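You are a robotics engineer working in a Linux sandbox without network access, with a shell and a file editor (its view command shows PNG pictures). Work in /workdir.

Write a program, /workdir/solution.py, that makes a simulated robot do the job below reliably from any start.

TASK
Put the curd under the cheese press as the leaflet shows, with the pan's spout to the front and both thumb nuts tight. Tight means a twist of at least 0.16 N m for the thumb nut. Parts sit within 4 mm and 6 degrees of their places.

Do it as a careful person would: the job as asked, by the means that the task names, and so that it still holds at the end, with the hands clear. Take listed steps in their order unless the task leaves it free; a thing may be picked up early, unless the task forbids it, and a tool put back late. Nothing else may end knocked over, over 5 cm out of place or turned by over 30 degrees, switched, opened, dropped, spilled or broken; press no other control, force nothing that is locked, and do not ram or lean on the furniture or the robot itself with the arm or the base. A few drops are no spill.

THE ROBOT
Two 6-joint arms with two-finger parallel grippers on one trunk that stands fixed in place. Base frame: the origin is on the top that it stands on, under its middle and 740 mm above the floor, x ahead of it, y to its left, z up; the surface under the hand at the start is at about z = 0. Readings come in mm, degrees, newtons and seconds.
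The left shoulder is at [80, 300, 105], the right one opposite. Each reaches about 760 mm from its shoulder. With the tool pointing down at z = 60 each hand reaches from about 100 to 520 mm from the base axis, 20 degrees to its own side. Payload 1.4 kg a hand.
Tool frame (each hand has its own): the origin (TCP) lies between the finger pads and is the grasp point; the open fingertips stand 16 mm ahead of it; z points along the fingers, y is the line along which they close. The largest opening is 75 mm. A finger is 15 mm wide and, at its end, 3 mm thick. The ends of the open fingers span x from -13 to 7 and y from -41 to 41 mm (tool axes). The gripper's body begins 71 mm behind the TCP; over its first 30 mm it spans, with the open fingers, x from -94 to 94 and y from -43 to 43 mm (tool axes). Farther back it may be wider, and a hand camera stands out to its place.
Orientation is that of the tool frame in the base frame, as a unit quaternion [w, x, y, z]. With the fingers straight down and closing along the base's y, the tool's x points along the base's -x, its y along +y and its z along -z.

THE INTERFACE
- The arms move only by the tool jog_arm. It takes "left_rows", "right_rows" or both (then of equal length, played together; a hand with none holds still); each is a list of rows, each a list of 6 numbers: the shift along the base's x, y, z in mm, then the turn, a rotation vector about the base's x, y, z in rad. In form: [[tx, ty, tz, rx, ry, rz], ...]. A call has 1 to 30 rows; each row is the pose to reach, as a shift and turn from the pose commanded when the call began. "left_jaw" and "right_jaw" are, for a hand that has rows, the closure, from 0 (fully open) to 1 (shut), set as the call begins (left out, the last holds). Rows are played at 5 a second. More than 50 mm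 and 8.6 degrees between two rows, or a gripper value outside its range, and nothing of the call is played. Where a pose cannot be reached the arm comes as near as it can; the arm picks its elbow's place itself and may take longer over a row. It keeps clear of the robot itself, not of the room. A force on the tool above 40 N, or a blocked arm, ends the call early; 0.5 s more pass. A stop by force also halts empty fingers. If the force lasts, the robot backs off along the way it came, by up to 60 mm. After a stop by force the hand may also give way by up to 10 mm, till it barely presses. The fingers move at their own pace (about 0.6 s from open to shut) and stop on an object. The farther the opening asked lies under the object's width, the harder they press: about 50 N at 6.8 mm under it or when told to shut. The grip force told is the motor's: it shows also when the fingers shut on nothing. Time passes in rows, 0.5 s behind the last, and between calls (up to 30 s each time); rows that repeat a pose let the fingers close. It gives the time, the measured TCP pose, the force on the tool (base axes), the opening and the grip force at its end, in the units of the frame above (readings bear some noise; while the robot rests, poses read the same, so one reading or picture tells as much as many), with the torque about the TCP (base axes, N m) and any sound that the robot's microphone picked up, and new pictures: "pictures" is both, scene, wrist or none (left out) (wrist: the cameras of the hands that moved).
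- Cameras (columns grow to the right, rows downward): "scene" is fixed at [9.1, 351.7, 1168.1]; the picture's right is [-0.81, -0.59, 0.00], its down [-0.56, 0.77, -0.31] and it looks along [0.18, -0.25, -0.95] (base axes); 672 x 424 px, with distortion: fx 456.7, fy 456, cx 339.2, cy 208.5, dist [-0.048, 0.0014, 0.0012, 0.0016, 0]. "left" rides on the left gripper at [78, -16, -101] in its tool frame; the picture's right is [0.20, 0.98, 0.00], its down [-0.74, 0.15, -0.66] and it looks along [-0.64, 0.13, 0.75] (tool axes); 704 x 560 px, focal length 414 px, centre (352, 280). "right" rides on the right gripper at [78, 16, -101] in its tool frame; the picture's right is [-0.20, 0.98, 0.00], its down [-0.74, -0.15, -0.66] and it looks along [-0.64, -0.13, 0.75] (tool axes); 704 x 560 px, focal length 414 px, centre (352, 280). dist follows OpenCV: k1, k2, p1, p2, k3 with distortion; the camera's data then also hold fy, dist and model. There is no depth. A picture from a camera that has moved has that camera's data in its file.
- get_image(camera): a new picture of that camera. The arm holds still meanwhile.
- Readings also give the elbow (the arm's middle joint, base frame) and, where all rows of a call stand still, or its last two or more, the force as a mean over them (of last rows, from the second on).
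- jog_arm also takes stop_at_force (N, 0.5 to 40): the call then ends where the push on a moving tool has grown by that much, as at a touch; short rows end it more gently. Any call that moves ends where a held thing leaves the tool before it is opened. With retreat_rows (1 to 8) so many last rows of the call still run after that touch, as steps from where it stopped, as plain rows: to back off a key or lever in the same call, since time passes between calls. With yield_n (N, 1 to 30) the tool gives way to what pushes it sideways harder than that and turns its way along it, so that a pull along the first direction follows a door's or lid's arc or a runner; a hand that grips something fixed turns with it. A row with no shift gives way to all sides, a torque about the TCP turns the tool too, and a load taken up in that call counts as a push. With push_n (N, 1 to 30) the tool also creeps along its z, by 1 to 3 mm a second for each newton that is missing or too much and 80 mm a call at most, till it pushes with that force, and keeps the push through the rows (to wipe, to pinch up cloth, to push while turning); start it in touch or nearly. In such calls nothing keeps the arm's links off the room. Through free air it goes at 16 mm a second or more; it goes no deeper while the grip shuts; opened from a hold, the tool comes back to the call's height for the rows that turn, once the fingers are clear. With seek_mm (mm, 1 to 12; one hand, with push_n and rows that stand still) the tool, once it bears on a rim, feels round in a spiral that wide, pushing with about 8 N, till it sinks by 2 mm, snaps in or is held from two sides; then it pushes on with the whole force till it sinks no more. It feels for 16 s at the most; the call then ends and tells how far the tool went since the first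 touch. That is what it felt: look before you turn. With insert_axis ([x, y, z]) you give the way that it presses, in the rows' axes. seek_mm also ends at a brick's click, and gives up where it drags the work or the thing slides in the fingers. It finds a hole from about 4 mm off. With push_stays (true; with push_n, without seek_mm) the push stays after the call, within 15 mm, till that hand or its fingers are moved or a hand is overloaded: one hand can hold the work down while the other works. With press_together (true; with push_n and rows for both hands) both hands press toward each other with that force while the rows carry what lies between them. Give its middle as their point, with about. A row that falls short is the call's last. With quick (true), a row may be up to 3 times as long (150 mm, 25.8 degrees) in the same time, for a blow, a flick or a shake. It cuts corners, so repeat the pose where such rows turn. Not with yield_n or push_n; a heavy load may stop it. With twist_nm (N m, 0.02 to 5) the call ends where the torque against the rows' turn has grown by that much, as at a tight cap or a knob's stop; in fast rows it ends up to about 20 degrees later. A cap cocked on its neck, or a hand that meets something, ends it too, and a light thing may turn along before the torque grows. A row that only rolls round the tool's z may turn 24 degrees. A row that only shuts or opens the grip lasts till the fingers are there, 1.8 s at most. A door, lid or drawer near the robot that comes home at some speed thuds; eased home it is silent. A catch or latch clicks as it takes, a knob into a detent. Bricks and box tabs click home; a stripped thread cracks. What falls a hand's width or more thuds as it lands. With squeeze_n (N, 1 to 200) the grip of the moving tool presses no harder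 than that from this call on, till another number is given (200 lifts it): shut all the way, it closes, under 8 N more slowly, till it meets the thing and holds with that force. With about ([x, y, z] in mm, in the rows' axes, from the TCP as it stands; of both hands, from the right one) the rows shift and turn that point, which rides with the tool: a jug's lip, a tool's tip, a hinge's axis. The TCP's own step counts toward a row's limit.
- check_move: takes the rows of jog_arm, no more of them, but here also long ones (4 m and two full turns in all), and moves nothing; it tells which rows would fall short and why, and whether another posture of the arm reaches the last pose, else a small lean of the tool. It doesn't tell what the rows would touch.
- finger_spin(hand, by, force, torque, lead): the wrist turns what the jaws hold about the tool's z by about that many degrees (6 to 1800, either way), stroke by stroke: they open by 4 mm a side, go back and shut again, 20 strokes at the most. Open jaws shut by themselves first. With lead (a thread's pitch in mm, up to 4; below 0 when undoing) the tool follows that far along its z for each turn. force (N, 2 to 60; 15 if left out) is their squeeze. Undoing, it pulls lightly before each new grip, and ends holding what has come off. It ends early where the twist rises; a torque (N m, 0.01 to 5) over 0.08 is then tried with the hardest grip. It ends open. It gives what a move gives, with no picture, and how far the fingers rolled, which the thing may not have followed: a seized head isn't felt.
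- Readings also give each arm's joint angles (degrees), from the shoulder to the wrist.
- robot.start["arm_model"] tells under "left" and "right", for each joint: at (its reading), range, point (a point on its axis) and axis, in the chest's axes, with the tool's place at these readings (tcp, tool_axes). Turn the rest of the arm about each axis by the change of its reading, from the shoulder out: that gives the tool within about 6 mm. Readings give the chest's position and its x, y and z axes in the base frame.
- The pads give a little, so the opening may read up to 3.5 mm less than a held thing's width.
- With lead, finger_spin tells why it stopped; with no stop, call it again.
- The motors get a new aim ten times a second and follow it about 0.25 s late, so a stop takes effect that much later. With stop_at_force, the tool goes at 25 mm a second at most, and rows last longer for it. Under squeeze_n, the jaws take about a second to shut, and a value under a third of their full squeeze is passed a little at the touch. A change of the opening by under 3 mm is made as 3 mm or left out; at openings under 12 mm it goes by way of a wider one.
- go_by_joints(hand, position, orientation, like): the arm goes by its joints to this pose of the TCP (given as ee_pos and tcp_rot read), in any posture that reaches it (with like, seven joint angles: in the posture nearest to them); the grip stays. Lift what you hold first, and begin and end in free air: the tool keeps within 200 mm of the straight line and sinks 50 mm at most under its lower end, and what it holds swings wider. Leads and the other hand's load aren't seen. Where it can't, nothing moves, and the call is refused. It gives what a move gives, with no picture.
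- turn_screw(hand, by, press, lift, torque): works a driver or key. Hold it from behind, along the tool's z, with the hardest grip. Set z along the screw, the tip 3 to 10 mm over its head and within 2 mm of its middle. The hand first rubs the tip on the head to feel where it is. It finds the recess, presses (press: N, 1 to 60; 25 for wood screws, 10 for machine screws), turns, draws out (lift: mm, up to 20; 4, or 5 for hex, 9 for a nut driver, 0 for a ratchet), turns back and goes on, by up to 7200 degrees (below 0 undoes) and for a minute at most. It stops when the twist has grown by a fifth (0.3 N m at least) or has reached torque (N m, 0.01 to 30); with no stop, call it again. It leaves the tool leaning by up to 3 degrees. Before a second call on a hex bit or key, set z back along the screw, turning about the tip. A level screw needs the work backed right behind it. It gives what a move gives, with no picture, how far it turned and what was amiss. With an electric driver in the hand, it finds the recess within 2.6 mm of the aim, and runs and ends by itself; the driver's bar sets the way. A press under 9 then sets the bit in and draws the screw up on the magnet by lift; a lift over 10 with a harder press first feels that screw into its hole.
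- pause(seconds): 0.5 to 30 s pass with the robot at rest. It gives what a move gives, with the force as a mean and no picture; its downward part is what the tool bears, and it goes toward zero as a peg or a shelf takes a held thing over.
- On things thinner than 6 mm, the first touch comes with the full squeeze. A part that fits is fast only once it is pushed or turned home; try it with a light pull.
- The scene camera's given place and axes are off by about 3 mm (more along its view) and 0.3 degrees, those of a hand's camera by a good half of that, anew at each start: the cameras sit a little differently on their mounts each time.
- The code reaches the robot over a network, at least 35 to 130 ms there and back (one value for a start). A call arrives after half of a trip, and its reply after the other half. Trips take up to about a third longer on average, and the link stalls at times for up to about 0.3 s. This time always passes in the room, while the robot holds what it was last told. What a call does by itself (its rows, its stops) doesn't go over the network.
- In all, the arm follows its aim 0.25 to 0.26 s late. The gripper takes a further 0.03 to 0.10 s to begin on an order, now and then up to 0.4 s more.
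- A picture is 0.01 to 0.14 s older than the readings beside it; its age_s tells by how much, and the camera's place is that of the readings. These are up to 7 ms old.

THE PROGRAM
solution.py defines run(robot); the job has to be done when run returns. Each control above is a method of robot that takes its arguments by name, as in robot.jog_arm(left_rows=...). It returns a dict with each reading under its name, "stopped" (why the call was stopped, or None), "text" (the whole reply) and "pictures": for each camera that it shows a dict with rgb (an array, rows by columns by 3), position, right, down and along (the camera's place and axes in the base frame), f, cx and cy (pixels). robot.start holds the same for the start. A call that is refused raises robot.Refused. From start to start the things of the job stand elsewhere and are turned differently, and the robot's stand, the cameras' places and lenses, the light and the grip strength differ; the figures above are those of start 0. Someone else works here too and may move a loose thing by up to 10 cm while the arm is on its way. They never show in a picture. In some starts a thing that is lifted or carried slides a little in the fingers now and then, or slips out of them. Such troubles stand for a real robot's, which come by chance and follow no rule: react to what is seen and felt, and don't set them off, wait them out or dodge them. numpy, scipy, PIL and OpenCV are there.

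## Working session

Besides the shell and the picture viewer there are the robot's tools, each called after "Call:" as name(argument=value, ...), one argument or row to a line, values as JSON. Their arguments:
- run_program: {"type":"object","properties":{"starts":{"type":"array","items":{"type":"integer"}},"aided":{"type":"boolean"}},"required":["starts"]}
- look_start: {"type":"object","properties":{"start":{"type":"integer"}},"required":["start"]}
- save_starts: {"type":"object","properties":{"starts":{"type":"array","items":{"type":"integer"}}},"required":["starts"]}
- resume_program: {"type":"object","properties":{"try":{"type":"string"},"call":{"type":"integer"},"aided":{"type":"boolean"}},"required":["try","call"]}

Start 0 reads:
time: 0.0
left_ee_pos: [397.0, 296.7, 110.5]
left_tcp_rot: [-0.013, 0.0, 1.0, -0.002]
left_ft_force: [-0.5, -0.2, 0.0]
left_wrist_torque: [0.02, -0.02, -0.01]
left_opening: 75.0
left_grip_force: 0.1
left_joint angles: [0.4, 25.8, 0.0, 76.4, 79.2, 89.8, 0.4]
left_elbow: [194.9, 298.8, 343.0]
right_ee_pos: [396.6, -296.3, 118.9]
right_tcp_rot: [-0.019, -0.001, 1.0, 0.003]
right_ft_force: [0.1, 0.0, 0.5]
right_wrist_torque: [-0.04, 0.03, 0.0]
right_opening: 75.0
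right_grip_force: 0.1
right_joint angles: [0.4, 26.5, 0.0, 73.6, 82.1, 89.6, 0.2]
right_elbow: [197.8, -298.9, 340.8]
chest position: [-0.0, -0.2, 105.2]
chest axes: [[1.0, 0.0, 0.0], [0.0, 1.0, 0.0], [0.0, 0.0, 1.0]]
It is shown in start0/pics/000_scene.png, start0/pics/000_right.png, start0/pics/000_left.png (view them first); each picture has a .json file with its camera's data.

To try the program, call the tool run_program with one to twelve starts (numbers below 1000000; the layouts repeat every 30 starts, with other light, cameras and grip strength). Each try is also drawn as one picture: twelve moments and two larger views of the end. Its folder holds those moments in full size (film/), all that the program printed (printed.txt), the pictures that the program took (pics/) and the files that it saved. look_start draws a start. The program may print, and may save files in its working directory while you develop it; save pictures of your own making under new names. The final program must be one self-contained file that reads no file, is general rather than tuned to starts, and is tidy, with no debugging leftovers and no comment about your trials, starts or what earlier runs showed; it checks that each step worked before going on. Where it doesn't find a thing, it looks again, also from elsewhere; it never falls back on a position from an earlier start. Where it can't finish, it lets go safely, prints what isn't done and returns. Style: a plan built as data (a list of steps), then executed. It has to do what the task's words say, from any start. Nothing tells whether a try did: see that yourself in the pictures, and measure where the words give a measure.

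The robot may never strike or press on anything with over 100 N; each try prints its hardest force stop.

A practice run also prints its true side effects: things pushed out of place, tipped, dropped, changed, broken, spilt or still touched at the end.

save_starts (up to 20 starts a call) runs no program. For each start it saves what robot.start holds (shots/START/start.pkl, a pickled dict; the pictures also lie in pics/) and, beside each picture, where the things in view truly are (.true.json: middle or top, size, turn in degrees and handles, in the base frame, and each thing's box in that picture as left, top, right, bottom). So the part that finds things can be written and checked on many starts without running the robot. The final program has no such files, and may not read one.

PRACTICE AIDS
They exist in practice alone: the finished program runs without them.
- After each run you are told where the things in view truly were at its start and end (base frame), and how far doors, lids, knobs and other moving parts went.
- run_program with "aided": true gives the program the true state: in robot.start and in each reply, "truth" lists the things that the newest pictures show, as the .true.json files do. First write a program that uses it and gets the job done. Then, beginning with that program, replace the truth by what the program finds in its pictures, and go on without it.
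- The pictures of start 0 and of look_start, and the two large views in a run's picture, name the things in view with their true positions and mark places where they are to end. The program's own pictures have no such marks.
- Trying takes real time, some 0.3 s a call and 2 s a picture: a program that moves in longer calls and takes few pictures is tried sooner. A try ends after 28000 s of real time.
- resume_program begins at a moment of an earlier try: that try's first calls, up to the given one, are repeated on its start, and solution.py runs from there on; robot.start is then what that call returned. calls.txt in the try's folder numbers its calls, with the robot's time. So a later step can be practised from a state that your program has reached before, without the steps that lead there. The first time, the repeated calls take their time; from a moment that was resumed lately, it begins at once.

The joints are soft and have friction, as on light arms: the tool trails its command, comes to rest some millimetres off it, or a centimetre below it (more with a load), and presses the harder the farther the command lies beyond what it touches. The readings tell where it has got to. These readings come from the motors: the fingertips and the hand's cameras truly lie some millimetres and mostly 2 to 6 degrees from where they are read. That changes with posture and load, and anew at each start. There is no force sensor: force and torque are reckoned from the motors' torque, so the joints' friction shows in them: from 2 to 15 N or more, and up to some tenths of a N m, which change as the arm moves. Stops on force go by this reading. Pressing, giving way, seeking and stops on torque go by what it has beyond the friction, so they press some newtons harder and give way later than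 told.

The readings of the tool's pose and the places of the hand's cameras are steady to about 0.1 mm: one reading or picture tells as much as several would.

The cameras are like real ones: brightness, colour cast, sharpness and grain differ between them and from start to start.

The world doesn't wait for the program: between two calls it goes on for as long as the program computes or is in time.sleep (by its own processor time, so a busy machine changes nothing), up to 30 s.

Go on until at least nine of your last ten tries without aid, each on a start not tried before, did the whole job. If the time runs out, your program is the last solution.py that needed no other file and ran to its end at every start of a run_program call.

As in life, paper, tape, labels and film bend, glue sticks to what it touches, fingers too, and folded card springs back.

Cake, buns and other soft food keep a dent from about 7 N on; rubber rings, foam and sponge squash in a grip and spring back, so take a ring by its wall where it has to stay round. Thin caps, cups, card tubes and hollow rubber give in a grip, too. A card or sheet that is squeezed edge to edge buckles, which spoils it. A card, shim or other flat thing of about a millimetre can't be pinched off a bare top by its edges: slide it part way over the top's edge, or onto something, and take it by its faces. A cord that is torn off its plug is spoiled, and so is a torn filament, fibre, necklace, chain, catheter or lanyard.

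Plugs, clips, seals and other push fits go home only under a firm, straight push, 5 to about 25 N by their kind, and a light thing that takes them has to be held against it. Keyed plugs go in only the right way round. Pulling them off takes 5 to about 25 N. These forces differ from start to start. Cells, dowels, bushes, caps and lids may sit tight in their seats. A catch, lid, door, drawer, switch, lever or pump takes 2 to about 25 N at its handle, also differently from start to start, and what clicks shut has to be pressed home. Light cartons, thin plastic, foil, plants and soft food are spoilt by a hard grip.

```bash
cd /workdir; ls -laR . | head -50; cat start0/pics/*.json; nproc; free -g; python3 -c "import cv2, scipy, numpy; print(cv2.__version__, scipy.__version__, numpy.__version__)"
```

```text
.:
total 16
drwxr-xr-x  4 agent agent 4096 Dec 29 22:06 .
drwxr-xr-x 22 root  root  4096 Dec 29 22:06 ..
drwxr-xr-x  2 agent agent 4096 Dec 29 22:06 pics
drwxr-xr-x  3 agent agent 4096 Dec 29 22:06 start0

./pics:
total 8
drwxr-xr-x 2 agent agent 4096 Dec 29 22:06 .
drwxr-xr-x 4 agent agent 4096 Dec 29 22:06 ..

./start0:
total 12
drwxr-xr-x 3 agent agent 4096 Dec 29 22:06 .
drwxr-xr-x 4 agent agent 4096 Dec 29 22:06 ..
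drwxr-xr-x 2 agent agent 4096 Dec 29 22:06 pics

./start0/pics:
total 1432
drwxr-xr-x 2 agent agent   4096 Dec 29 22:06 .
drwxr-xr-x 3 agent agent   4096 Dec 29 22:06 ..
-rw-r--r-- 1 agent agent    192 Jan  1  1970 000_left.json
-rw-r--r-- 1 agent agent 473921 Jan  1  1970 000_left.png
-rw-r--r-- 1 agent agent    197 Jan  1  1970 000_right.json
-rw-r--r-- 1 agent agent 560475 Jan  1  1970 000_right.png
-rw-r--r-- 1 agent agent    272 Jan  1  1970 000_scene.json
-rw-r--r-- 1 agent agent 406010 Jan  1  1970 000_scene.png
{"position": [323.0, 281.3, 213.8], "right": [-0.204, 0.979, 0.0033], "down": [0.7551, 0.1552, 0.637], "along": [0.6232, 0.1324, -0.7708], "f": 413.5, "cx": 352.0, "cy": 280.0, "age_s": 0.042}{"position": [322.9, -281.4, 223.2], "right": [0.2003, 0.9798, 0.0005], "down": [0.7632, -0.1565, 0.6269], "along": [0.6143, -0.1252, -0.7791], "f": 413.5, "cx": 352.0, "cy": 280.0, "age_s": 0.031}{"position": [9.1, 351.7, 1168.1], "right": [-0.8061, -0.5918, 0.0], "down": [-0.5635, 0.7675, -0.3055], "along": [0.1808, -0.2463, -0.9522], "f": 456.7, "cx": 339.2, "cy": 208.5, "fy": 456.0, "dist": [-0.048, 0.0014, 0.0012, 0.0016, 0], "model": "radial", "age_s": 0.027}2
               total        used        free      shared  buff/cache   available
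Mem:               3           0           3           0           0           3
Swap:              0           0           0
4.12.0 1.16.1 2.3.5
```

View /workdir/start0/pics/000_scene.png

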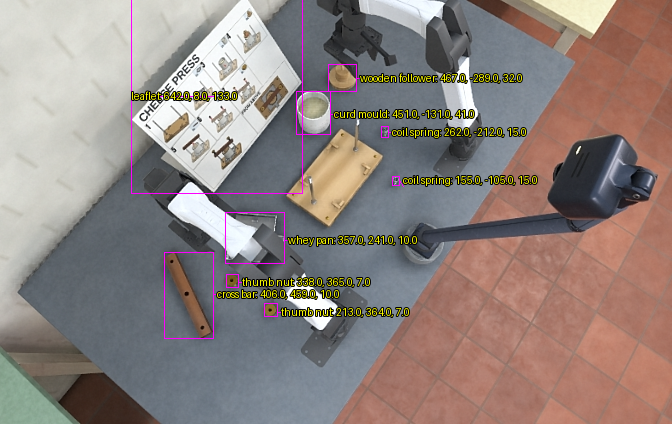

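View /workdir/start0/pics/000_right.png

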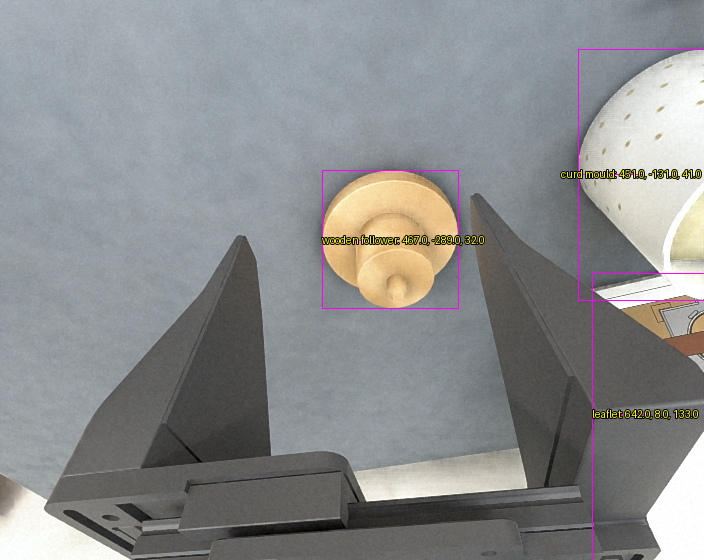

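View /workdir/start0/pics/000_left.png

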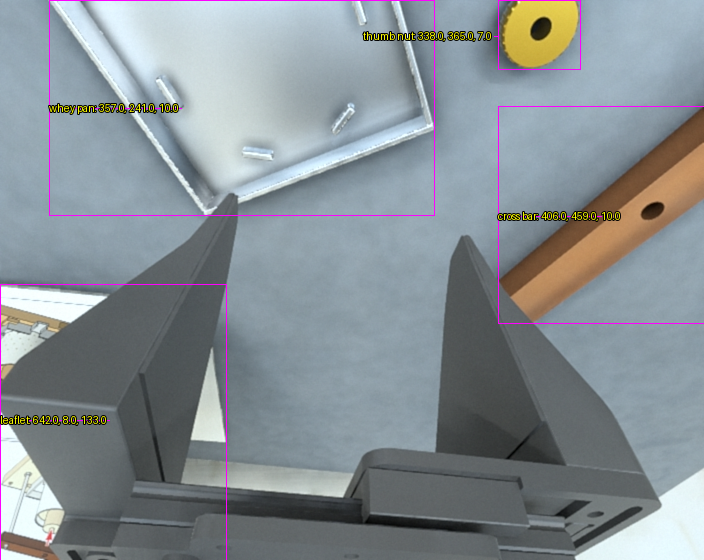

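Call:
save_starts(
  starts=[0,1,2,3,4,5,6,7,8,9,10,11,12,13,14,15,16,17,18,19],
)

```text
shots/0: start.pkl, pics/000_scene.true.json, pics/000_right.true.json, pics/000_left.true.json
shots/1: start.pkl, pics/000_scene.true.json, pics/000_right.true.json, pics/000_left.true.json
shots/2: start.pkl, pics/000_scene.true.json, pics/000_right.true.json, pics/000_left.true.json
shots/3: start.pkl, pics/000_scene.true.json, pics/000_right.true.json, pics/000_left.true.json
shots/4: start.pkl, pics/000_scene.true.json, pics/000_right.true.json, pics/000_left.true.json
shots/5: start.pkl, pics/000_scene.true.json, pics/000_right.true.json, pics/000_left.true.json
shots/6: start.pkl, pics/000_scene.true.json, pics/000_right.true.json, pics/000_left.true.json
shots/7: start.pkl, pics/000_scene.true.json, pics/000_right.true.json, pics/000_left.true.json
shots/8: start.pkl, pics/000_scene.true.json, pics/000_right.true.json, pics/000_left.true.json
shots/9: start.pkl, pics/000_scene.true.json, pics/000_right.true.json, pics/000_left.true.json
shots/10: start.pkl, pics/000_scene.true.json, pics/000_right.true.json, pics/000_left.true.json
shots/11: start.pkl, pics/000_scene.true.json, pics/000_right.true.json, pics/000_left.true.json
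shots/12: start.pkl, pics/000_scene.true.json, pics/000_right.true.json, pics/000_left.true.json
shots/13: start.pkl, pics/000_scene.true.json, pics/000_right.true.json, pics/000_left.true.json
shots/14: start.pkl, pics/000_scene.true.json, pics/000_right.true.json, pics/000_left.true.json
shots/15: start.pkl, pics/000_scene.true.json, pics/000_right.true.json, pics/000_left.true.json
shots/16: start.pkl, pics/000_scene.true.json, pics/000_right.true.json, pics/000_left.true.json
shots/17: start.pkl, pics/000_scene.true.json, pics/000_right.true.json, pics/000_left.true.json
shots/18: start.pkl, pics/000_scene.true.json, pics/000_right.true.json, pics/000_left.true.json
shots/19: start.pkl, pics/000_scene.true.json, pics/000_right.true.json, pics/000_left.true.json
```

Call:
look_start(
  start=1,
)

```text
time: 0.0
left_ee_pos: [397.4, 296.2, 110.4]
left_tcp_rot: [-0.011, 0.0, 1.0, -0.003]
left_ft_force: [0.1, -0.1, 1.2]
left_wrist_torque: [-0.02, 0.02, 0.03]
left_opening: 75.1
left_grip_force: 0.1
left_joint angles: [0.4, 25.8, 0.0, 76.5, 79.0, 89.7, 0.4]
left_elbow: [194.9, 299.0, 343.0]
right_ee_pos: [396.8, -297.4, 118.9]
right_tcp_rot: [-0.019, 0.001, 1.0, 0.002]
right_ft_force: [-0.5, 0.7, -0.6]
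right_wrist_torque: [-0.01, 0.0, 0.01]
right_opening: 75.1
right_grip_force: 0.1
right_joint angles: [0.3, 26.6, 0.0, 73.5, 82.1, 89.8, 0.4]
right_elbow: [198.0, -298.9, 340.9]
chest position: [-0.0, 0.1, 105.0]
chest axes: [[1.0, 0.0, 0.0], [0.0, 1.0, 0.0], [0.0, 0.0, 1.0]]
pictures: runs/002_start1/pics/000_scene.png, runs/002_start1/pics/000_right.png, runs/002_start1/pics/000_left.png
```

```bash
cd /workdir; ls shots/0 shots/0/pics; cat shots/0/pics/000_scene.true.json; echo; python3 -c "
import pickle
d=pickle.load(open('shots/0/start.pkl','rb'))
for k,v in d.items():
    if k=='pictures':
        for c,p in v.items(): print(c,{a:(b if a!='rgb' else b.shape) for a,b in p.items()})
    else: print(k,':',v)
"
```

```text
shots/0:
pics
start.pkl

shots/0/pics:
000_left.json
000_left.png
000_left.true.json
000_right.json
000_right.png
000_right.true.json
000_scene.json
000_scene.png
000_scene.true.json
{"time_s": 0.0, "things": [{"name": "whey pan", "centre": [357.0, 241.0, 10.0], "size": [128.0, 142.0, 20.0], "yaw": -58.0, "tilt": 0, "foot_top_z": [0.0, 20.0], "box": [225, 212, 284, 263]}, {"name": "curd mould", "centre": [451.0, -131.0, 41.0], "size": [90.0, 90.0, 82.0], "yaw": -114.0, "tilt": 0, "foot_top_z": [0.0, 82.0], "box": [296, 91, 330, 134]}, {"name": "wooden follower", "centre": [467.0, -289.0, 32.0], "size": [82.0, 82.0, 63.0], "yaw": 40.0, "tilt": 0, "foot_top_z": [0.0, 63.0], "box": [328, 64, 356, 91]}, {"name": "cross bar", "centre": [406.0, 459.0, 10.0], "size": [230.0, 30.0, 20.0], "yaw": 156.0, "tilt": 0, "foot_top_z": [0.0, 20.0], "box": [164, 252, 213, 338]}, {"name": "coil spring", "centre": [155.0, -105.0, 15.0], "size": [18.0, 18.0, 30.0], "yaw": -171.0, "tilt": 0, "foot_top_z": [0.0, 30.0], "box": [392, 176, 399, 185]}, {"name": "coil spring",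 "centre": [262.0, -212.0, 15.0], "size": [18.0, 18.0, 30.0], "yaw": -6.0, "tilt": 0, "foot_top_z": [0.0, 30.0], "box": [381, 126, 388, 137]}, {"name": "thumb nut", "centre": [213.0, 364.0, 7.0], "size": [30.0, 30.0, 14.0], "yaw": 73.0, "tilt": 0, "foot_top_z": [0.0, 14.0], "box": [264, 303, 277, 316]}, {"name": "thumb nut", "centre": [338.0, 365.0, 7.0], "size": [30.0, 30.0, 14.0], "yaw": 90.0, "tilt": 0, "foot_top_z": [0.0, 14.0], "box": [226, 274, 238, 287]}, {"name": "leaflet", "centre": [642.0, 8.0, 133.0], "size": [420.0, 193.0, 265.0], "yaw": -87.0, "tilt": 0, "foot_top_z": [0.0, 265.0], "box": [131, -5, 302, 193]}]}
stopped : None
text : time: 0.0
left_ee_pos: [397.0, 296.7, 110.5]
left_tcp_rot: [-0.013, 0.0, 1.0, -0.002]
left_ft_force: [-0.5, -0.2, 0.0]
left_wrist_torque: [0.02, -0.02, -0.01]
left_opening: 75.0
left_grip_force: 0.1
left_joint angles: [0.4, 25.8, 0.0, 76.4, 79.2, 89.8, 0.4]
left_elbow: [194.9, 298.8, 343.0]
right_ee_pos: [396.6, -296.3, 118.9]
right_tcp_rot: [-0.019, -0.001, 1.0, 0.003]
right_ft_force: [0.1, 0.0, 0.5]
right_wrist_torque: [-0.04, 0.03, 0.0]
right_opening: 75.0
right_grip_force: 0.1
right_joint angles: [0.4, 26.5, 0.0, 73.6, 82.1, 89.6, 0.2]
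right_elbow: [197.8, -298.9, 340.8]
chest position: [-0.0, -0.2, 105.2]
chest axes: [[1.0, 0.0, 0.0], [0.0, 1.0, 0.0], [0.0, 0.0, 1.0]]
time : 0.0
left_ee_pos : [397.0, 296.7, 110.5]
left_tcp_rot : [-0.013, 0.0, 1.0, -0.002]
left_ft_force : [-0.5, -0.2, 0.0]
left_wrist_torque : [0.02, -0.02, -0.01]
left_opening : 75.0
left_grip_force : 0.1
left_joint angles : [0.4, 25.8, 0.0, 76.4, 79.2, 89.8, 0.4]
left_elbow : [194.9, 298.8, 343.0]
right_ee_pos : [396.6, -296.3, 118.9]
right_tcp_rot : [-0.019, -0.001, 1.0, 0.003]
right_ft_force : [0.1, 0.0, 0.5]
right_wrist_torque : [-0.04, 0.03, 0.0]
right_opening : 75.0
right_grip_force : 0.1
right_joint angles : [0.4, 26.5, 0.0, 73.6, 82.1, 89.6, 0.2]
right_elbow : [197.8, -298.9, 340.8]
chest position : [-0.0, -0.2, 105.2]
chest axes : [[1.0, 0.0, 0.0], [0.0, 1.0, 0.0], [0.0, 0.0, 1.0]]
scene {'position': array([   9.1,  351.7, 1168.1]), 'right': array([-0.8061, -0.5918,  0.    ]), 'down': array([-0.5635,  0.7675, -0.3055]), 'along': array([ 0.1808, -0.2463, -0.9522]), 'f': 456.7, 'cx': 339.2, 'cy': 208.5, 'fy': 456.0, 'dist': array([-0.048 ,  0.0014,  0.0012,  0.0016,  0.    ]), 'model': 'radial', 'age_s': 0.027, 'rgb': (424, 672, 3)}
right {'position': array([ 322.9, -281.4,  223.2]), 'right': array([2.003e-01, 9.798e-01, 5.000e-04]), 'down': array([ 0.7632, -0.1565,  0.6269]), 'along': array([ 0.6143, -0.1252, -0.7791]), 'f': 413.5, 'cx': 352.0, 'cy': 280.0, 'age_s': 0.031, 'rgb': (560, 704, 3)}
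left {'position': array([323. , 281.3, 213.8]), 'right': array([-0.204 ,  0.979 ,  0.0033]), 'down': array([0.7551, 0.1552, 0.637 ]), 'along': array([ 0.6232,  0.1324, -0.7708]), 'f': 413.5, 'cx': 352.0, 'cy': 280.0, 'age_s': 0.042, 'rgb': (560, 704, 3)}
arm_model : {'left': {'at': [0.4, 25.8, 0.0, 76.43, 79.24, 89.78, 0.43], 'range': [[-148.0, 173.0], [-88.0, 118.0], [0.0, 0.0], [2.0, 175.0], [-88.0, 88.0], [2.0, 178.0], [-118.0, 118.0]], 'point': [[60.0, 300.0, -40.9], [80.0, 299.8, 0.0], [80.0, 299.8, 0.0], [194.9, 299.0, 237.7], [447.0, 297.3, 244.5], [484.6, 297.0, 169.5], [444.2, 297.2, 135.2]], 'axis': [[0.0, 0.0, -1.0], [0.007, 1.0, 0.0], [0.0, 0.0, 0.0], [0.007, 1.0, 0.0], [0.007, 1.0, 0.0], [0.9996, -0.007, -0.0257], [0.0257, 0.0037, 0.9997]], 'slides': [False, False, False, False, False, False, False], 'tcp': [396.9, 296.7, 5.4], 'tool_axes': [[-0.9997, -0.0006, 0.0257], [-0.0007, 1.0, -0.0036], [-0.0257, -0.0037, -0.9997]]}, 'right': {'at': [0.38, 26.53, 0.0, 73.57, 82.06, 89.6, 0.24], 'range': [[-148.0, 173.0], [-88.0, 118.0], [0.0, 0.0], [2.0, 175.0], [-88.0, 88.0], [2.0, 178.0], [-118.0, 118.0]], 'point': [[60.0, -300.0, -40.9], [80.0, -299.8, 0.0], [80.0, -299.8, 0.0], [197.9, -299.1, 236.2], [449.6, -297.4, 252.4], [486.3, -297.2, 176.9], [445.5, -297.2, 143.1]], 'axis': [[0.0, 0.0, 1.0], [-0.0066, 1.0, 0.0], [0.0, 0.0, 0.0], [-0.0066, 1.0, 0.0], [-0.0066, 1.0, 0.0], [-0.9993, -0.0066, 0.0377], [-0.0377, 0.0067, -0.9993]], 'slides': [False, False, False, False, False, False, False], 'tcp': [396.6, -296.4, 13.9], 'tool_axes': [[-0.9993, -0.0024, 0.0377], [-0.0022, 1.0, 0.0068], [-0.0377, 0.0067, -0.9993]]}}
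```

View /workdir/runs/002_start1/pics/000_scene.png

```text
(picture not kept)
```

Call:
save_starts(
  starts=[20,21,22,23,24,25,26,27,28,29],
)

```text
shots/20: start.pkl, pics/000_scene.true.json, pics/000_right.true.json, pics/000_left.true.json
shots/21: start.pkl, pics/000_scene.true.json, pics/000_right.true.json, pics/000_left.true.json
shots/22: start.pkl, pics/000_scene.true.json, pics/000_right.true.json, pics/000_left.true.json
shots/23: start.pkl, pics/000_scene.true.json, pics/000_right.true.json, pics/000_left.true.json
shots/24: start.pkl, pics/000_scene.true.json, pics/000_right.true.json, pics/000_left.true.json
shots/25: start.pkl, pics/000_scene.true.json, pics/000_right.true.json, pics/000_left.true.json
shots/26: start.pkl, pics/000_scene.true.json, pics/000_right.true.json, pics/000_left.true.json
shots/27: start.pkl, pics/000_scene.true.json, pics/000_right.true.json, pics/000_left.true.json
shots/28: start.pkl, pics/000_scene.true.json, pics/000_right.true.json, pics/000_left.true.json
shots/29: start.pkl, pics/000_scene.true.json, pics/000_right.true.json, pics/000_left.true.json
```

```bash
cd /workdir; mkdir -p dev; cat > dev/survey.py <<'E'
import pickle, json, numpy as np, cv2
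ims=[]
for s in range(30):
    d=pickle.load(open(f'shots/{s}/start.pkl','rb'))
    p=d['pictures']['scene']
    T={}
    seen=[]
    for c in ('scene','left','right'):
        for t in json.load(open(f'shots/{s}/pics/000_{c}.true.json'))['things']:
            k=(t['name'],tuple(t['centre']))
            if k not in seen:
                seen.append(k); T.setdefault(t['name'],[]).append((int(t['centre'][0]),int(t['centre'][1]),int(t['yaw'])))
    print(s,np.round(p['position']),p['f'],p['rgb'].shape[:2],{k.split()[-1]:v for k,v in T.items()})
    im=cv2.resize(p['rgb'][...,::-1],(672,424)).copy()
    cv2.putText(im,str(s),(5,25),0,1,(0,0,255),2)
    ims.append(im)
for j in range(0,30,6):
    cv2.imwrite(f'dev/m{j//6}.png',np.vstack([np.hstack(ims[j+i:j+i+2]) for i in (0,2,4)]))
E
python3 dev/survey.py
```

```text
0 [   9.  352. 1168.] 456.7 (424, 672) {'pan': [(357, 241, -58)], 'mould': [(451, -131, -114)], 'follower': [(467, -289, 40)], 'bar': [(406, 459, 156)], 'spring': [(155, -105, -171), (262, -212, -6)], 'nut': [(213, 364, 73), (338, 365, 90)], 'leaflet': [(642, 8, -87)]}
1 [-348.  772. 1088.] 545.3 (424, 672) {'pan': [(288, 235, -159)], 'mould': [(460, -66, -126)], 'follower': [(375, -236, 63)], 'bar': [(525, 180, -3)], 'spring': [(476, -423, 23), (144, -239, 102)], 'nut': [(188, 388, 61), (405, 332, 85)], 'leaflet': [(655, -145, -88)]}
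2 [-410.  734. 1145.] 545.3 (424, 672) {'pan': [(284, 178, 3)], 'mould': [(249, -252, 0)], 'follower': [(459, -58, -162)], 'bar': [(373, 300, 7)], 'spring': [(341, -240, 141), (368, -308, -15)], 'nut': [(192, 365, 111), (255, 411, 86)], 'leaflet': [(632, -179, -88)]}
3 [-123.  183. 1136.] 431.3 (424, 672) {'pan': [(253, 329, -100)], 'mould': [(239, -318, -176)], 'follower': [(507, -274, -11)], 'bar': [(440, 175, -69)], 'spring': [(401, -5, 36), (132, -31, -33)], 'nut': [(155, 480, 72), (301, 443, 149)], 'leaflet': [(636, 117, -82)]}
4 [ -87.  131. 1211.] 545.3 (424, 672) {'pan': [(240, 330, -121)], 'mould': [(218, -179, 84)], 'follower': [(497, -308, -139)], 'bar': [(452, 353, -87)], 'spring': [(392, -85, 28), (356, 54, 96)], 'nut': [(132, 489, 117), (256, 503, 110)], 'leaflet': [(596, 22, -92)]}
5 [ -34.  169. 1113.] 542.6 (424, 672) {'pan': [(247, 109, 172)], 'mould': [(314, -378, 115)], 'follower': [(458, -354, 98)], 'bar': [(291, 376, -164)], 'spring': [(259, -269, 35), (203, -372, -9)], 'nut': [(381, 250, 111), (325, 237, 73)], 'leaflet': [(538, -59, -91)]}
6 [  87.  268. 1122.] 476.0 (424, 672) {'pan': [(353, 225, 9)], 'mould': [(434, -288, -105)], 'follower': [(213, -244, -39)], 'bar': [(489, 145, 81)], 'spring': [(173, -57, -180), (317, -327, -124)], 'nut': [(139, 234, 90), (291, 384, 131)], 'leaflet': [(649, -7, -90)]}
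7 [-494. -818.  991.] 545.3 (424, 672) {'pan': [(169, 85, -56)], 'mould': [(259, -367, -158)], 'follower': [(418, -331, -17)], 'bar': [(412, 181, 106)], 'spring': [(456, -413, 167), (208, -451, -178)], 'nut': [(162, 228, 124), (256, 221, 94)], 'leaflet': [(600, -165, -89)]}
8 [-181.  174. 1208.] 545.3 (424, 672) {'pan': [(234, 299, -112)], 'mould': [(265, -201, 62)], 'follower': [(429, -389, -146)], 'bar': [(446, 357, 84)], 'spring': [(66, -172, -57), (319, -365, 3)], 'nut': [(337, 461, 17), (374, 317, 80)], 'leaflet': [(513, -28, -95)]}
9 [  16. -143. 1195.] 514.1 (424, 672) {'pan': [(229, 145, 16)], 'mould': [(324, -594, -121)], 'follower': [(449, -278, -69)], 'bar': [(452, 87, -68)], 'spring': [(368, -264, -73)], 'nut': [(266, 334, 73), (271, 267, -80)], 'leaflet': [(636, -108, -88)]}
10 [ -84.   39. 1453.] 544.9 (424, 672) {'pan': [(164, 137, -20)], 'mould': [(399, -307, -9)], 'follower': [(202, -493, -69)], 'bar': [(406, -17, -73)], 'spring': [(397, -424, -78), (142, -241, -8)], 'nut': [(362, 185, 126), (370, 247, 115)], 'leaflet': [(617, -126, -92)]}
11 [  21.  134. 1188.] 375.9 (424, 672) {'pan': [(302, 228, 109)], 'mould': [(437, -228, -154)], 'follower': [(275, -341, 148)], 'bar': [(508, 300, 50)], 'spring': [(192, -510, 78), (389, -350, 45)], 'nut': [(148, 226, -7), (302, 411, 104)], 'leaflet': [(640, -135, -91)]}
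12 [  52. -224. 1152.] 479.9 (424, 672) {'pan': [(217, 214, 10)], 'mould': [(464, 5, 108)], 'follower': [(430, -386, 115)], 'bar': [(472, 342, 111)], 'spring': [(445, -261, 27), (153, -383, 1)], 'nut': [(218, 372, 105), (383, 403, 93)], 'leaflet': [(660, -39, -89)]}
13 [-194.  -60. 1114.] 509.1 (424, 672) {'pan': [(261, 150, -88)], 'mould': [(269, -352, -27)], 'follower': [(347, -489, -12)], 'bar': [(417, 237, 114)], 'spring': [(119, -49, -13), (95, -411, 137)], 'nut': [(226, 305, -13), (297, 316, 119)], 'leaflet': [(607, -117, -88)]}
14 [ 108. -350. 1079.] 471.9 (424, 672) {'pan': [(235, 215, -88)], 'mould': [(224, -362, 24)], 'follower': [(186, -209, -7)], 'bar': [(430, 224, 90)], 'spring': [(410, -204, 42), (391, -369, 46)], 'nut': [(234, 385, 65), (369, 270, 175)], 'leaflet': [(665, -40, -91)]}
15 [  -7. -430. 1148.] 483.4 (424, 672) {'pan': [(184, 118, -96)], 'mould': [(162, -175, 96)], 'follower': [(413, -556, 34)], 'bar': [(441, -254, -84)], 'spring': [(389, -369, -2), (212, -317, 72)], 'nut': [(254, 250, 124), (442, 287, 92)], 'leaflet': [(618, -230, -93)]}
16 [ -45. -206. 1166.] 517.4 (424, 672) {'pan': [(252, 214, 83)], 'mould': [(208, -487, 45)], 'follower': [(430, -201, -147)], 'bar': [(430, 248, -86)], 'spring': [(166, -154, 136), (213, -379, 129)], 'nut': [(244, 336, 110), (350, 378, 103)], 'leaflet': [(616, -43, -89)]}
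17 [  43. -124. 1213.] 434.0 (424, 672) {'pan': [(263, 310, -63)], 'mould': [(494, -276, 98)], 'follower': [(94, -119, -39)], 'bar': [(463, 212, -81)], 'spring': [(401, 38, -68), (295, -129, 164)], 'nut': [(212, 510, -165), (405, 438, 103)], 'leaflet': [(644, 41, -90)]}
18 [  45.   67. 1185.] 441.5 (424, 672) {'pan': [(313, 271, -86)], 'mould': [(305, -219, 139)], 'follower': [(399, -378, -3)], 'bar': [(584, 343, 57)], 'spring': [(136, -185, 148), (253, -340, 172)], 'nut': [(463, 437, -126)], 'leaflet': [(623, -13, -100)]}
19 [ -408. -1179.   455.] 545.3 (424, 672) {'pan': [(279, 124, -113)], 'mould': [(116, -476, 152)], 'follower': [(407, -335, -144)], 'bar': [(484, 89, -95)], 'spring': [(419, -145, -123), (254, -510, 97)], 'nut': [(269, 250, 121), (375, 284, 83)], 'leaflet': [(609, -264, -93)]}
20 [  19. -199. 1163.] 507.3 (424, 672) {'pan': [(204, 232, -87)], 'mould': [(177, -226, 1)], 'follower': [(464, -389, -140)], 'bar': [(425, 264, 70)], 'spring': [(300, -250, 104), (371, -215, -16)], 'nut': [(330, 317, 86), (278, 416, 86)], 'leaflet': [(661, 29, -91)]}
21 [-270.  292. 1484.] 545.3 (424, 672) {'pan': [(291, 336, -106)], 'mould': [(373, -258, 18)], 'follower': [(163, -100, -15)], 'bar': [(247, 577, -37)], 'spring': [(263, -291, -173), (373, -94, -89)], 'nut': [(157, 459, 99), (393, 455, 20)], 'leaflet': [(597, 73, -84)]}
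22 [  70.    4. 1096.] 471.4 (424, 672) {'pan': [(334, 209, 88)], 'mould': [(117, -48, -86)], 'follower': [(282, -316, -114)], 'bar': [(477, -5, 71)], 'spring': [(403, -284, 64), (43, -148, 159)], 'nut': [(364, 322, 60)], 'leaflet': [(654, -84, -90)]}
23 [  15. -304. 1102.] 374.2 (424, 672) {'pan': [(292, 227, 112)], 'mould': [(117, -17, 16)], 'follower': [(223, -412, -64)], 'bar': [(459, 258, -80)], 'spring': [(461, -219, -115), (316, -462, -81)], 'nut': [(304, 415, -11), (254, 365, 100)], 'leaflet': [(654, -40, -86)]}
24 [  -4.    2. 1176.] 545.3 (424, 672) {'pan': [(243, 301, -67)], 'mould': [(461, 84, -119)], 'follower': [(449, -44, 73)], 'bar': [(501, 354, -157)], 'spring': [(418, -354, 138), (466, -229, -169)], 'nut': [(165, 464, -112), (395, 454, 59)], 'leaflet': [(655, 41, -90)]}
25 [  38.  385. 1096.] 379.5 (424, 672) {'pan': [(214, 299, -101)], 'mould': [(444, -56, 113)], 'follower': [(132, -120, -141)], 'bar': [(427, 212, -67)], 'spring': [(192, 88, -36), (202, -285, -5)], 'nut': [(252, 470, -84), (417, 407, -134)], 'leaflet': [(641, -56, -90)]}
26 [  58.   52. 1180.] 517.0 (424, 672) {'pan': [(235, 315, -66)], 'mould': [(358, -125, 48)], 'follower': [(374, -283, 147)], 'bar': [(441, 362, 115)], 'spring': [(446, 91, -179), (213, -306, 134)], 'nut': [(175, 460, 53)], 'leaflet': [(627, -19, -98)]}
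27 [ -64. -223. 1443.] 545.3 (424, 672) {'pan': [(246, 232, -66)], 'mould': [(453, -103, 61)], 'follower': [(226, -252, -87)], 'bar': [(480, 255, 38)], 'spring': [(288, -414, -1)], 'nut': [(237, 349, -2), (414, 386, 116)], 'leaflet': [(634, -80, -92)]}
28 [-156.  777. 1059.] 545.3 (424, 672) {'pan': [(255, 241, -71)], 'mould': [(353, -457, 176)], 'follower': [(287, -284, -85)], 'bar': [(480, 0, -97)], 'spring': [(417, -283, -7), (220, -449, 91)], 'nut': [(403, 290, 74), (421, 234, 73)], 'leaflet': [(645, -145, -93)]}
29 [ -19. -108. 1124.] 448.8 (424, 672) {'pan': [(253, 184, 1)], 'mould': [(177, -254, -16)], 'follower': [(260, -441, -66)], 'bar': [(433, 214, 79)], 'spring': [(328, -234, -37), (447, -117, -102)], 'nut': [(280, 375, 86), (389, 368, 112)], 'leaflet': [(656, -56, -89)]}
```

View /workdir/dev/m0.png

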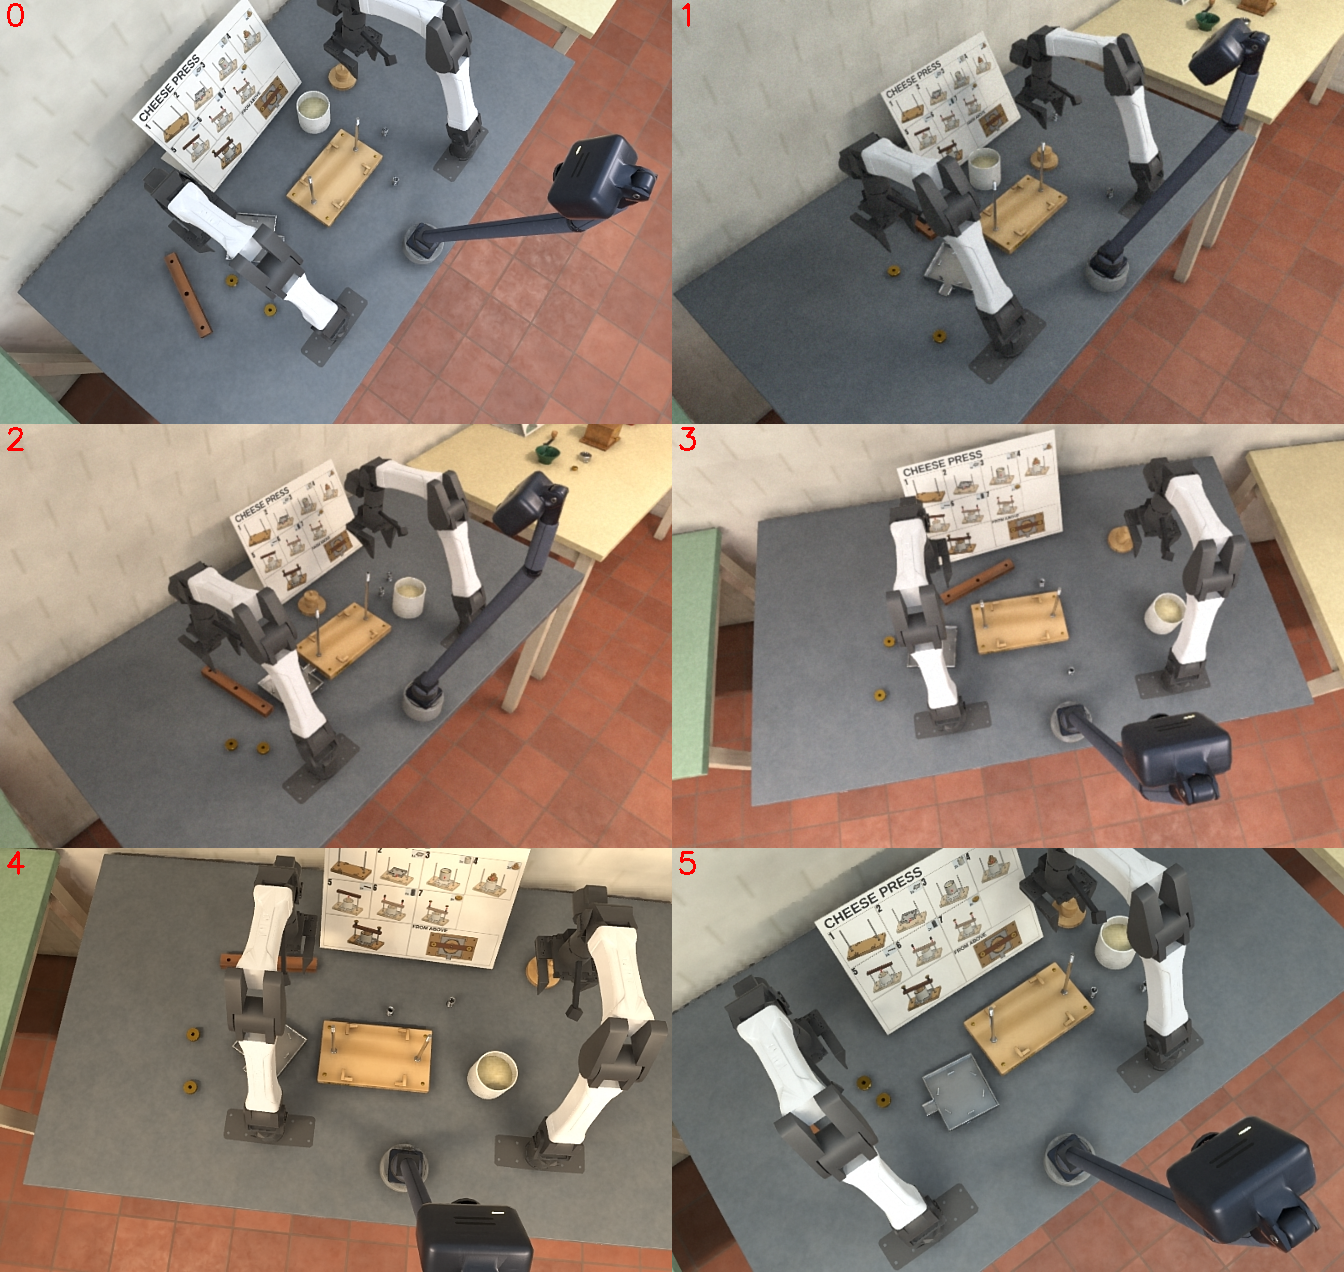

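View /workdir/dev/m1.png

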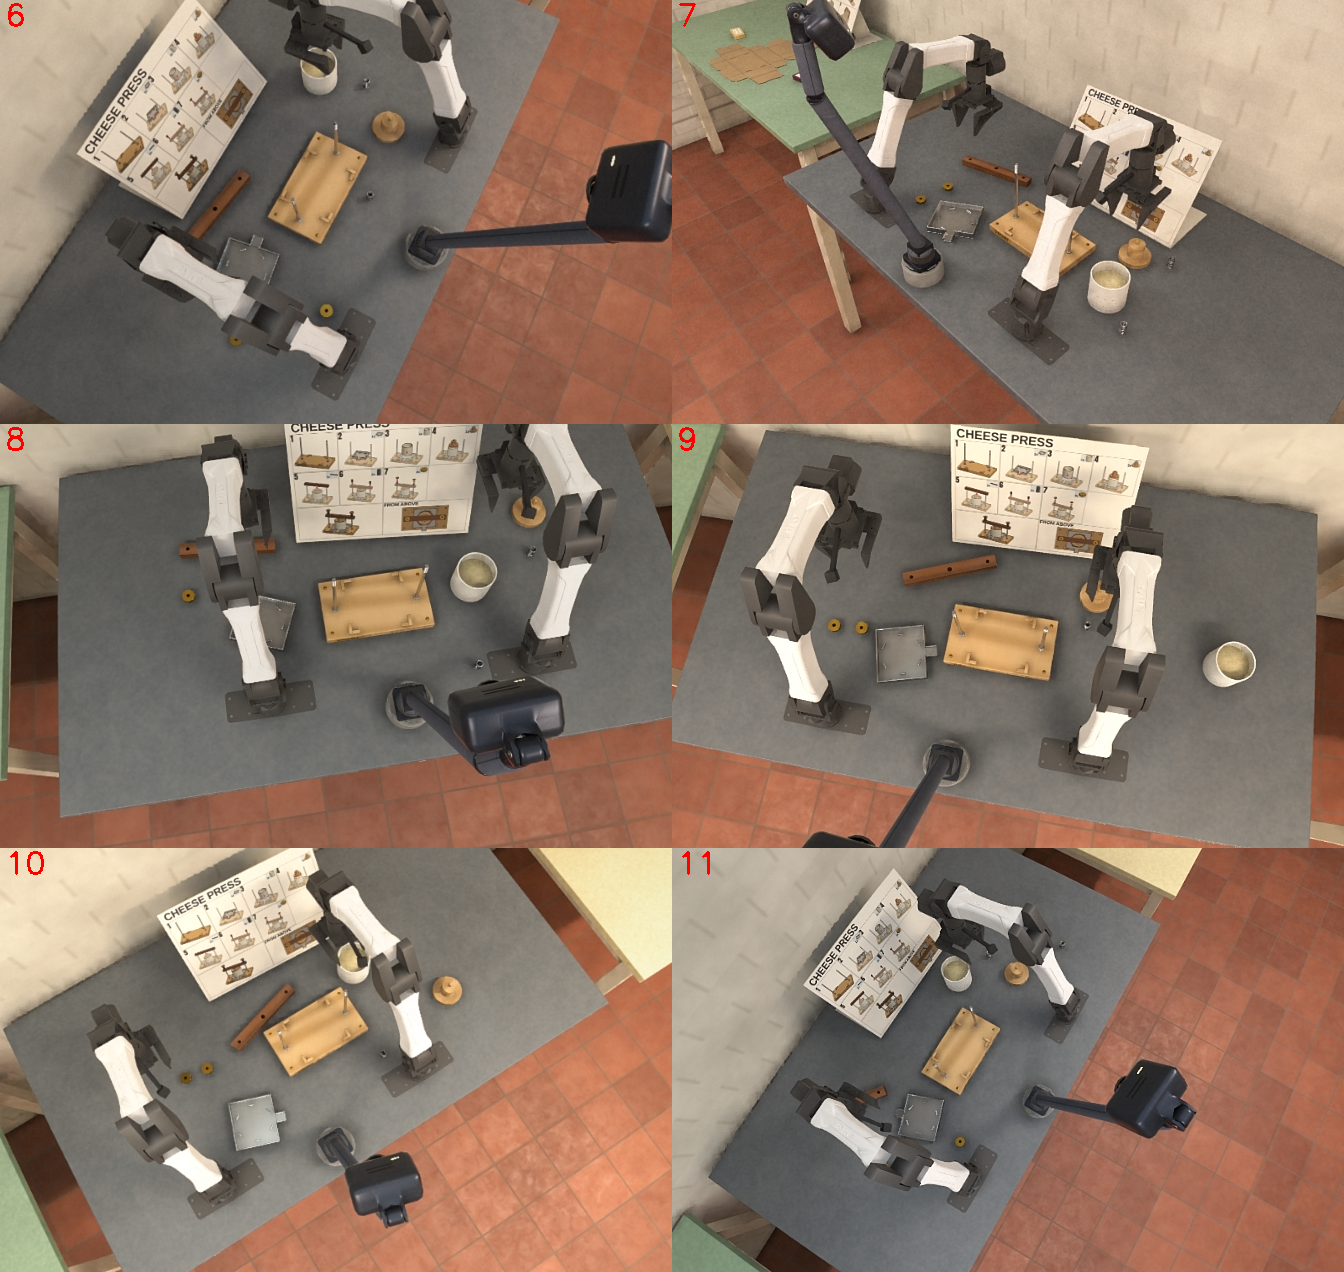

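View /workdir/dev/m3.png

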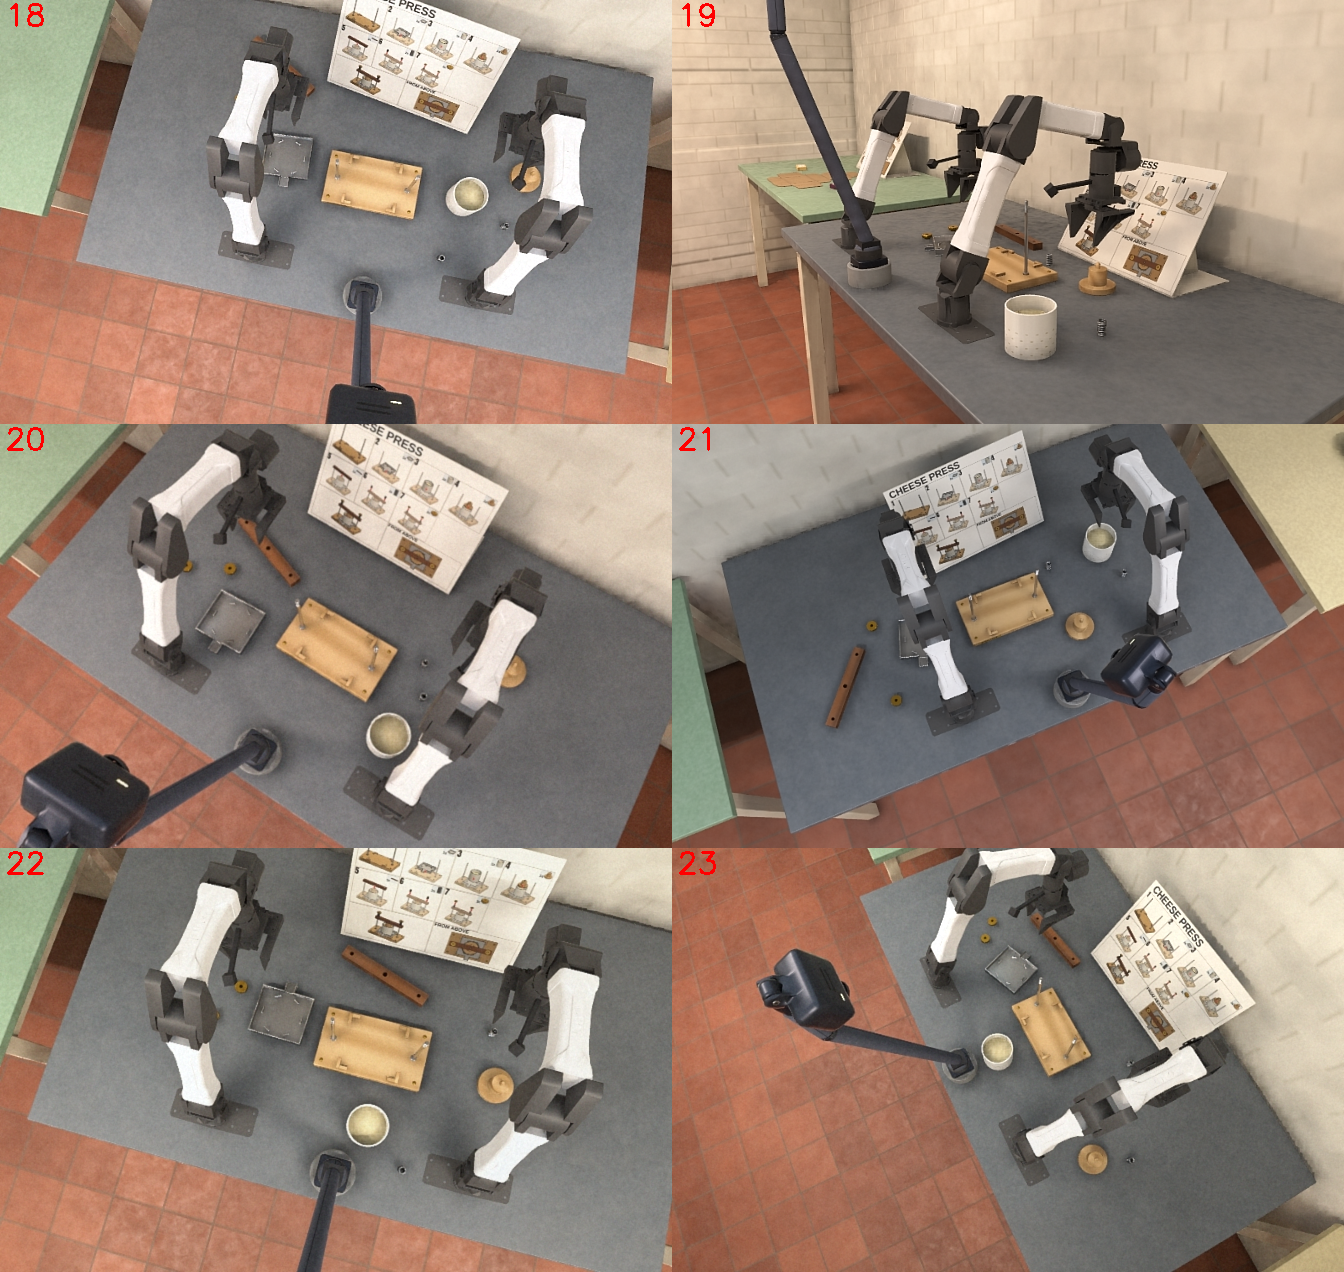

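```bash
cd /workdir; cat > dev/base.py <<'E'
import numpy as np, pickle
from scipy.spatial.transform import Rotation as Rot
np.set_printoptions(precision=1, suppress=True, linewidth=200)
def q2R(q): return Rot.from_quat([q[1],q[2],q[3],q[0]]).as_matrix()
def R2q(R):
    q=Rot.from_matrix(R).as_quat(); return [q[3],q[0],q[1],q[2]]
DOWN=np.diag([-1.,1,-1])
def ori(yaw=0,pitch=0,roll=0):
    return Rot.from_euler('ZYX',[yaw,-pitch,roll],degrees=True).as_matrix()@DOWN
class Bot:
    def __init__(s,robot):
        s.r=robot; s.last=robot.start; s.log=[]
    def pose(s,h): return np.array(s.last[h+'_ee_pos'],float), q2R(s.last[h+'_tcp_rot'])
    def call(s,name,**k):
        o=getattr(s.r,name)(**k)
        if 'left_ee_pos' in o: s.last=o
        return o
    def move(s,h,p=None,R=None,step=40,jaw=None,hold=1,**k):
        p0,R0=s.pose(h)
        d=np.zeros(3) if p is None else np.array(p,float)-p0
        rv=np.zeros(3) if R is None else Rot.from_matrix(R@R0.T).as_rotvec()
        n=int(max(1,np.ceil(np.linalg.norm(d)/step),np.ceil(np.degrees(np.linalg.norm(rv))/8)))
        rows=[list(np.r_[d,rv]*min(1,(i+1)/n)) for i in range(n+hold)]
        if jaw is not None: k[h+'_jaw']=jaw
        o=s.call('jog_arm',**{h+'_rows':rows},**k)
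        p1,R1=s.pose(h)
        print(h,'to',p,'at',p1,'rot err',None if R is None else np.degrees(Rot.from_matrix(R@R1.T).as_rotvec()),'F',o[h+'_ft_force'],'J',o[h+'_joint angles'],o['stopped'])
        return o
    def pic(s,c):
        o=s.r.get_image(camera=c)
        s.log.append((c,o,{k:v for k,v in s.last.items() if k!='pictures'}))
        return o
    def save(s): pickle.dump(s.log,open('log.pkl','wb'))
E
cat dev/base.py > solution.py; cat >> solution.py <<'E'
def run(robot):
    b=Bot(robot)
    o=b.move('left',[397,300,300],ori(0,0)); print(o['text'])
    b.move('right',[397,-300,300],ori(0,0))
    o=b.pic('left'); print(o['text'], o.keys())
    b.move('left',[450,100,300],ori(0,25)); b.pic('left')
    b.move('left',[480,0,280],ori(0,30)); b.pic('left')
    b.move('left',[540,100,250],ori(0,30)); b.pic('left')
    b.move('left',[540,-50,250],ori(0,30)); b.pic('left')
    b.move('left',[300,0,300],ori(-40,0)); b.pic('left')
    b.move('left',[300,0,250],ori(-40,-20)); b.pic('left')
    b.move('left',[380,250,200],ori(0,-20)); b.pic('left')
    b.move('left',[406,459,200],ori(0,-20)); b.pic('left')
    b.move('right',[300,-212,60],ori(0,0)); b.pic('right')
    b.move('right',[300,-212,200],ori(0,0))
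    b.move('right',[451,-131,170],ori(0,0)); b.pic('right')
    b.pic('scene')
    print(robot.check_move(left_rows=[[0,0,500,0,0,0]]))
    b.save()
E
```

```text
(no output)
```

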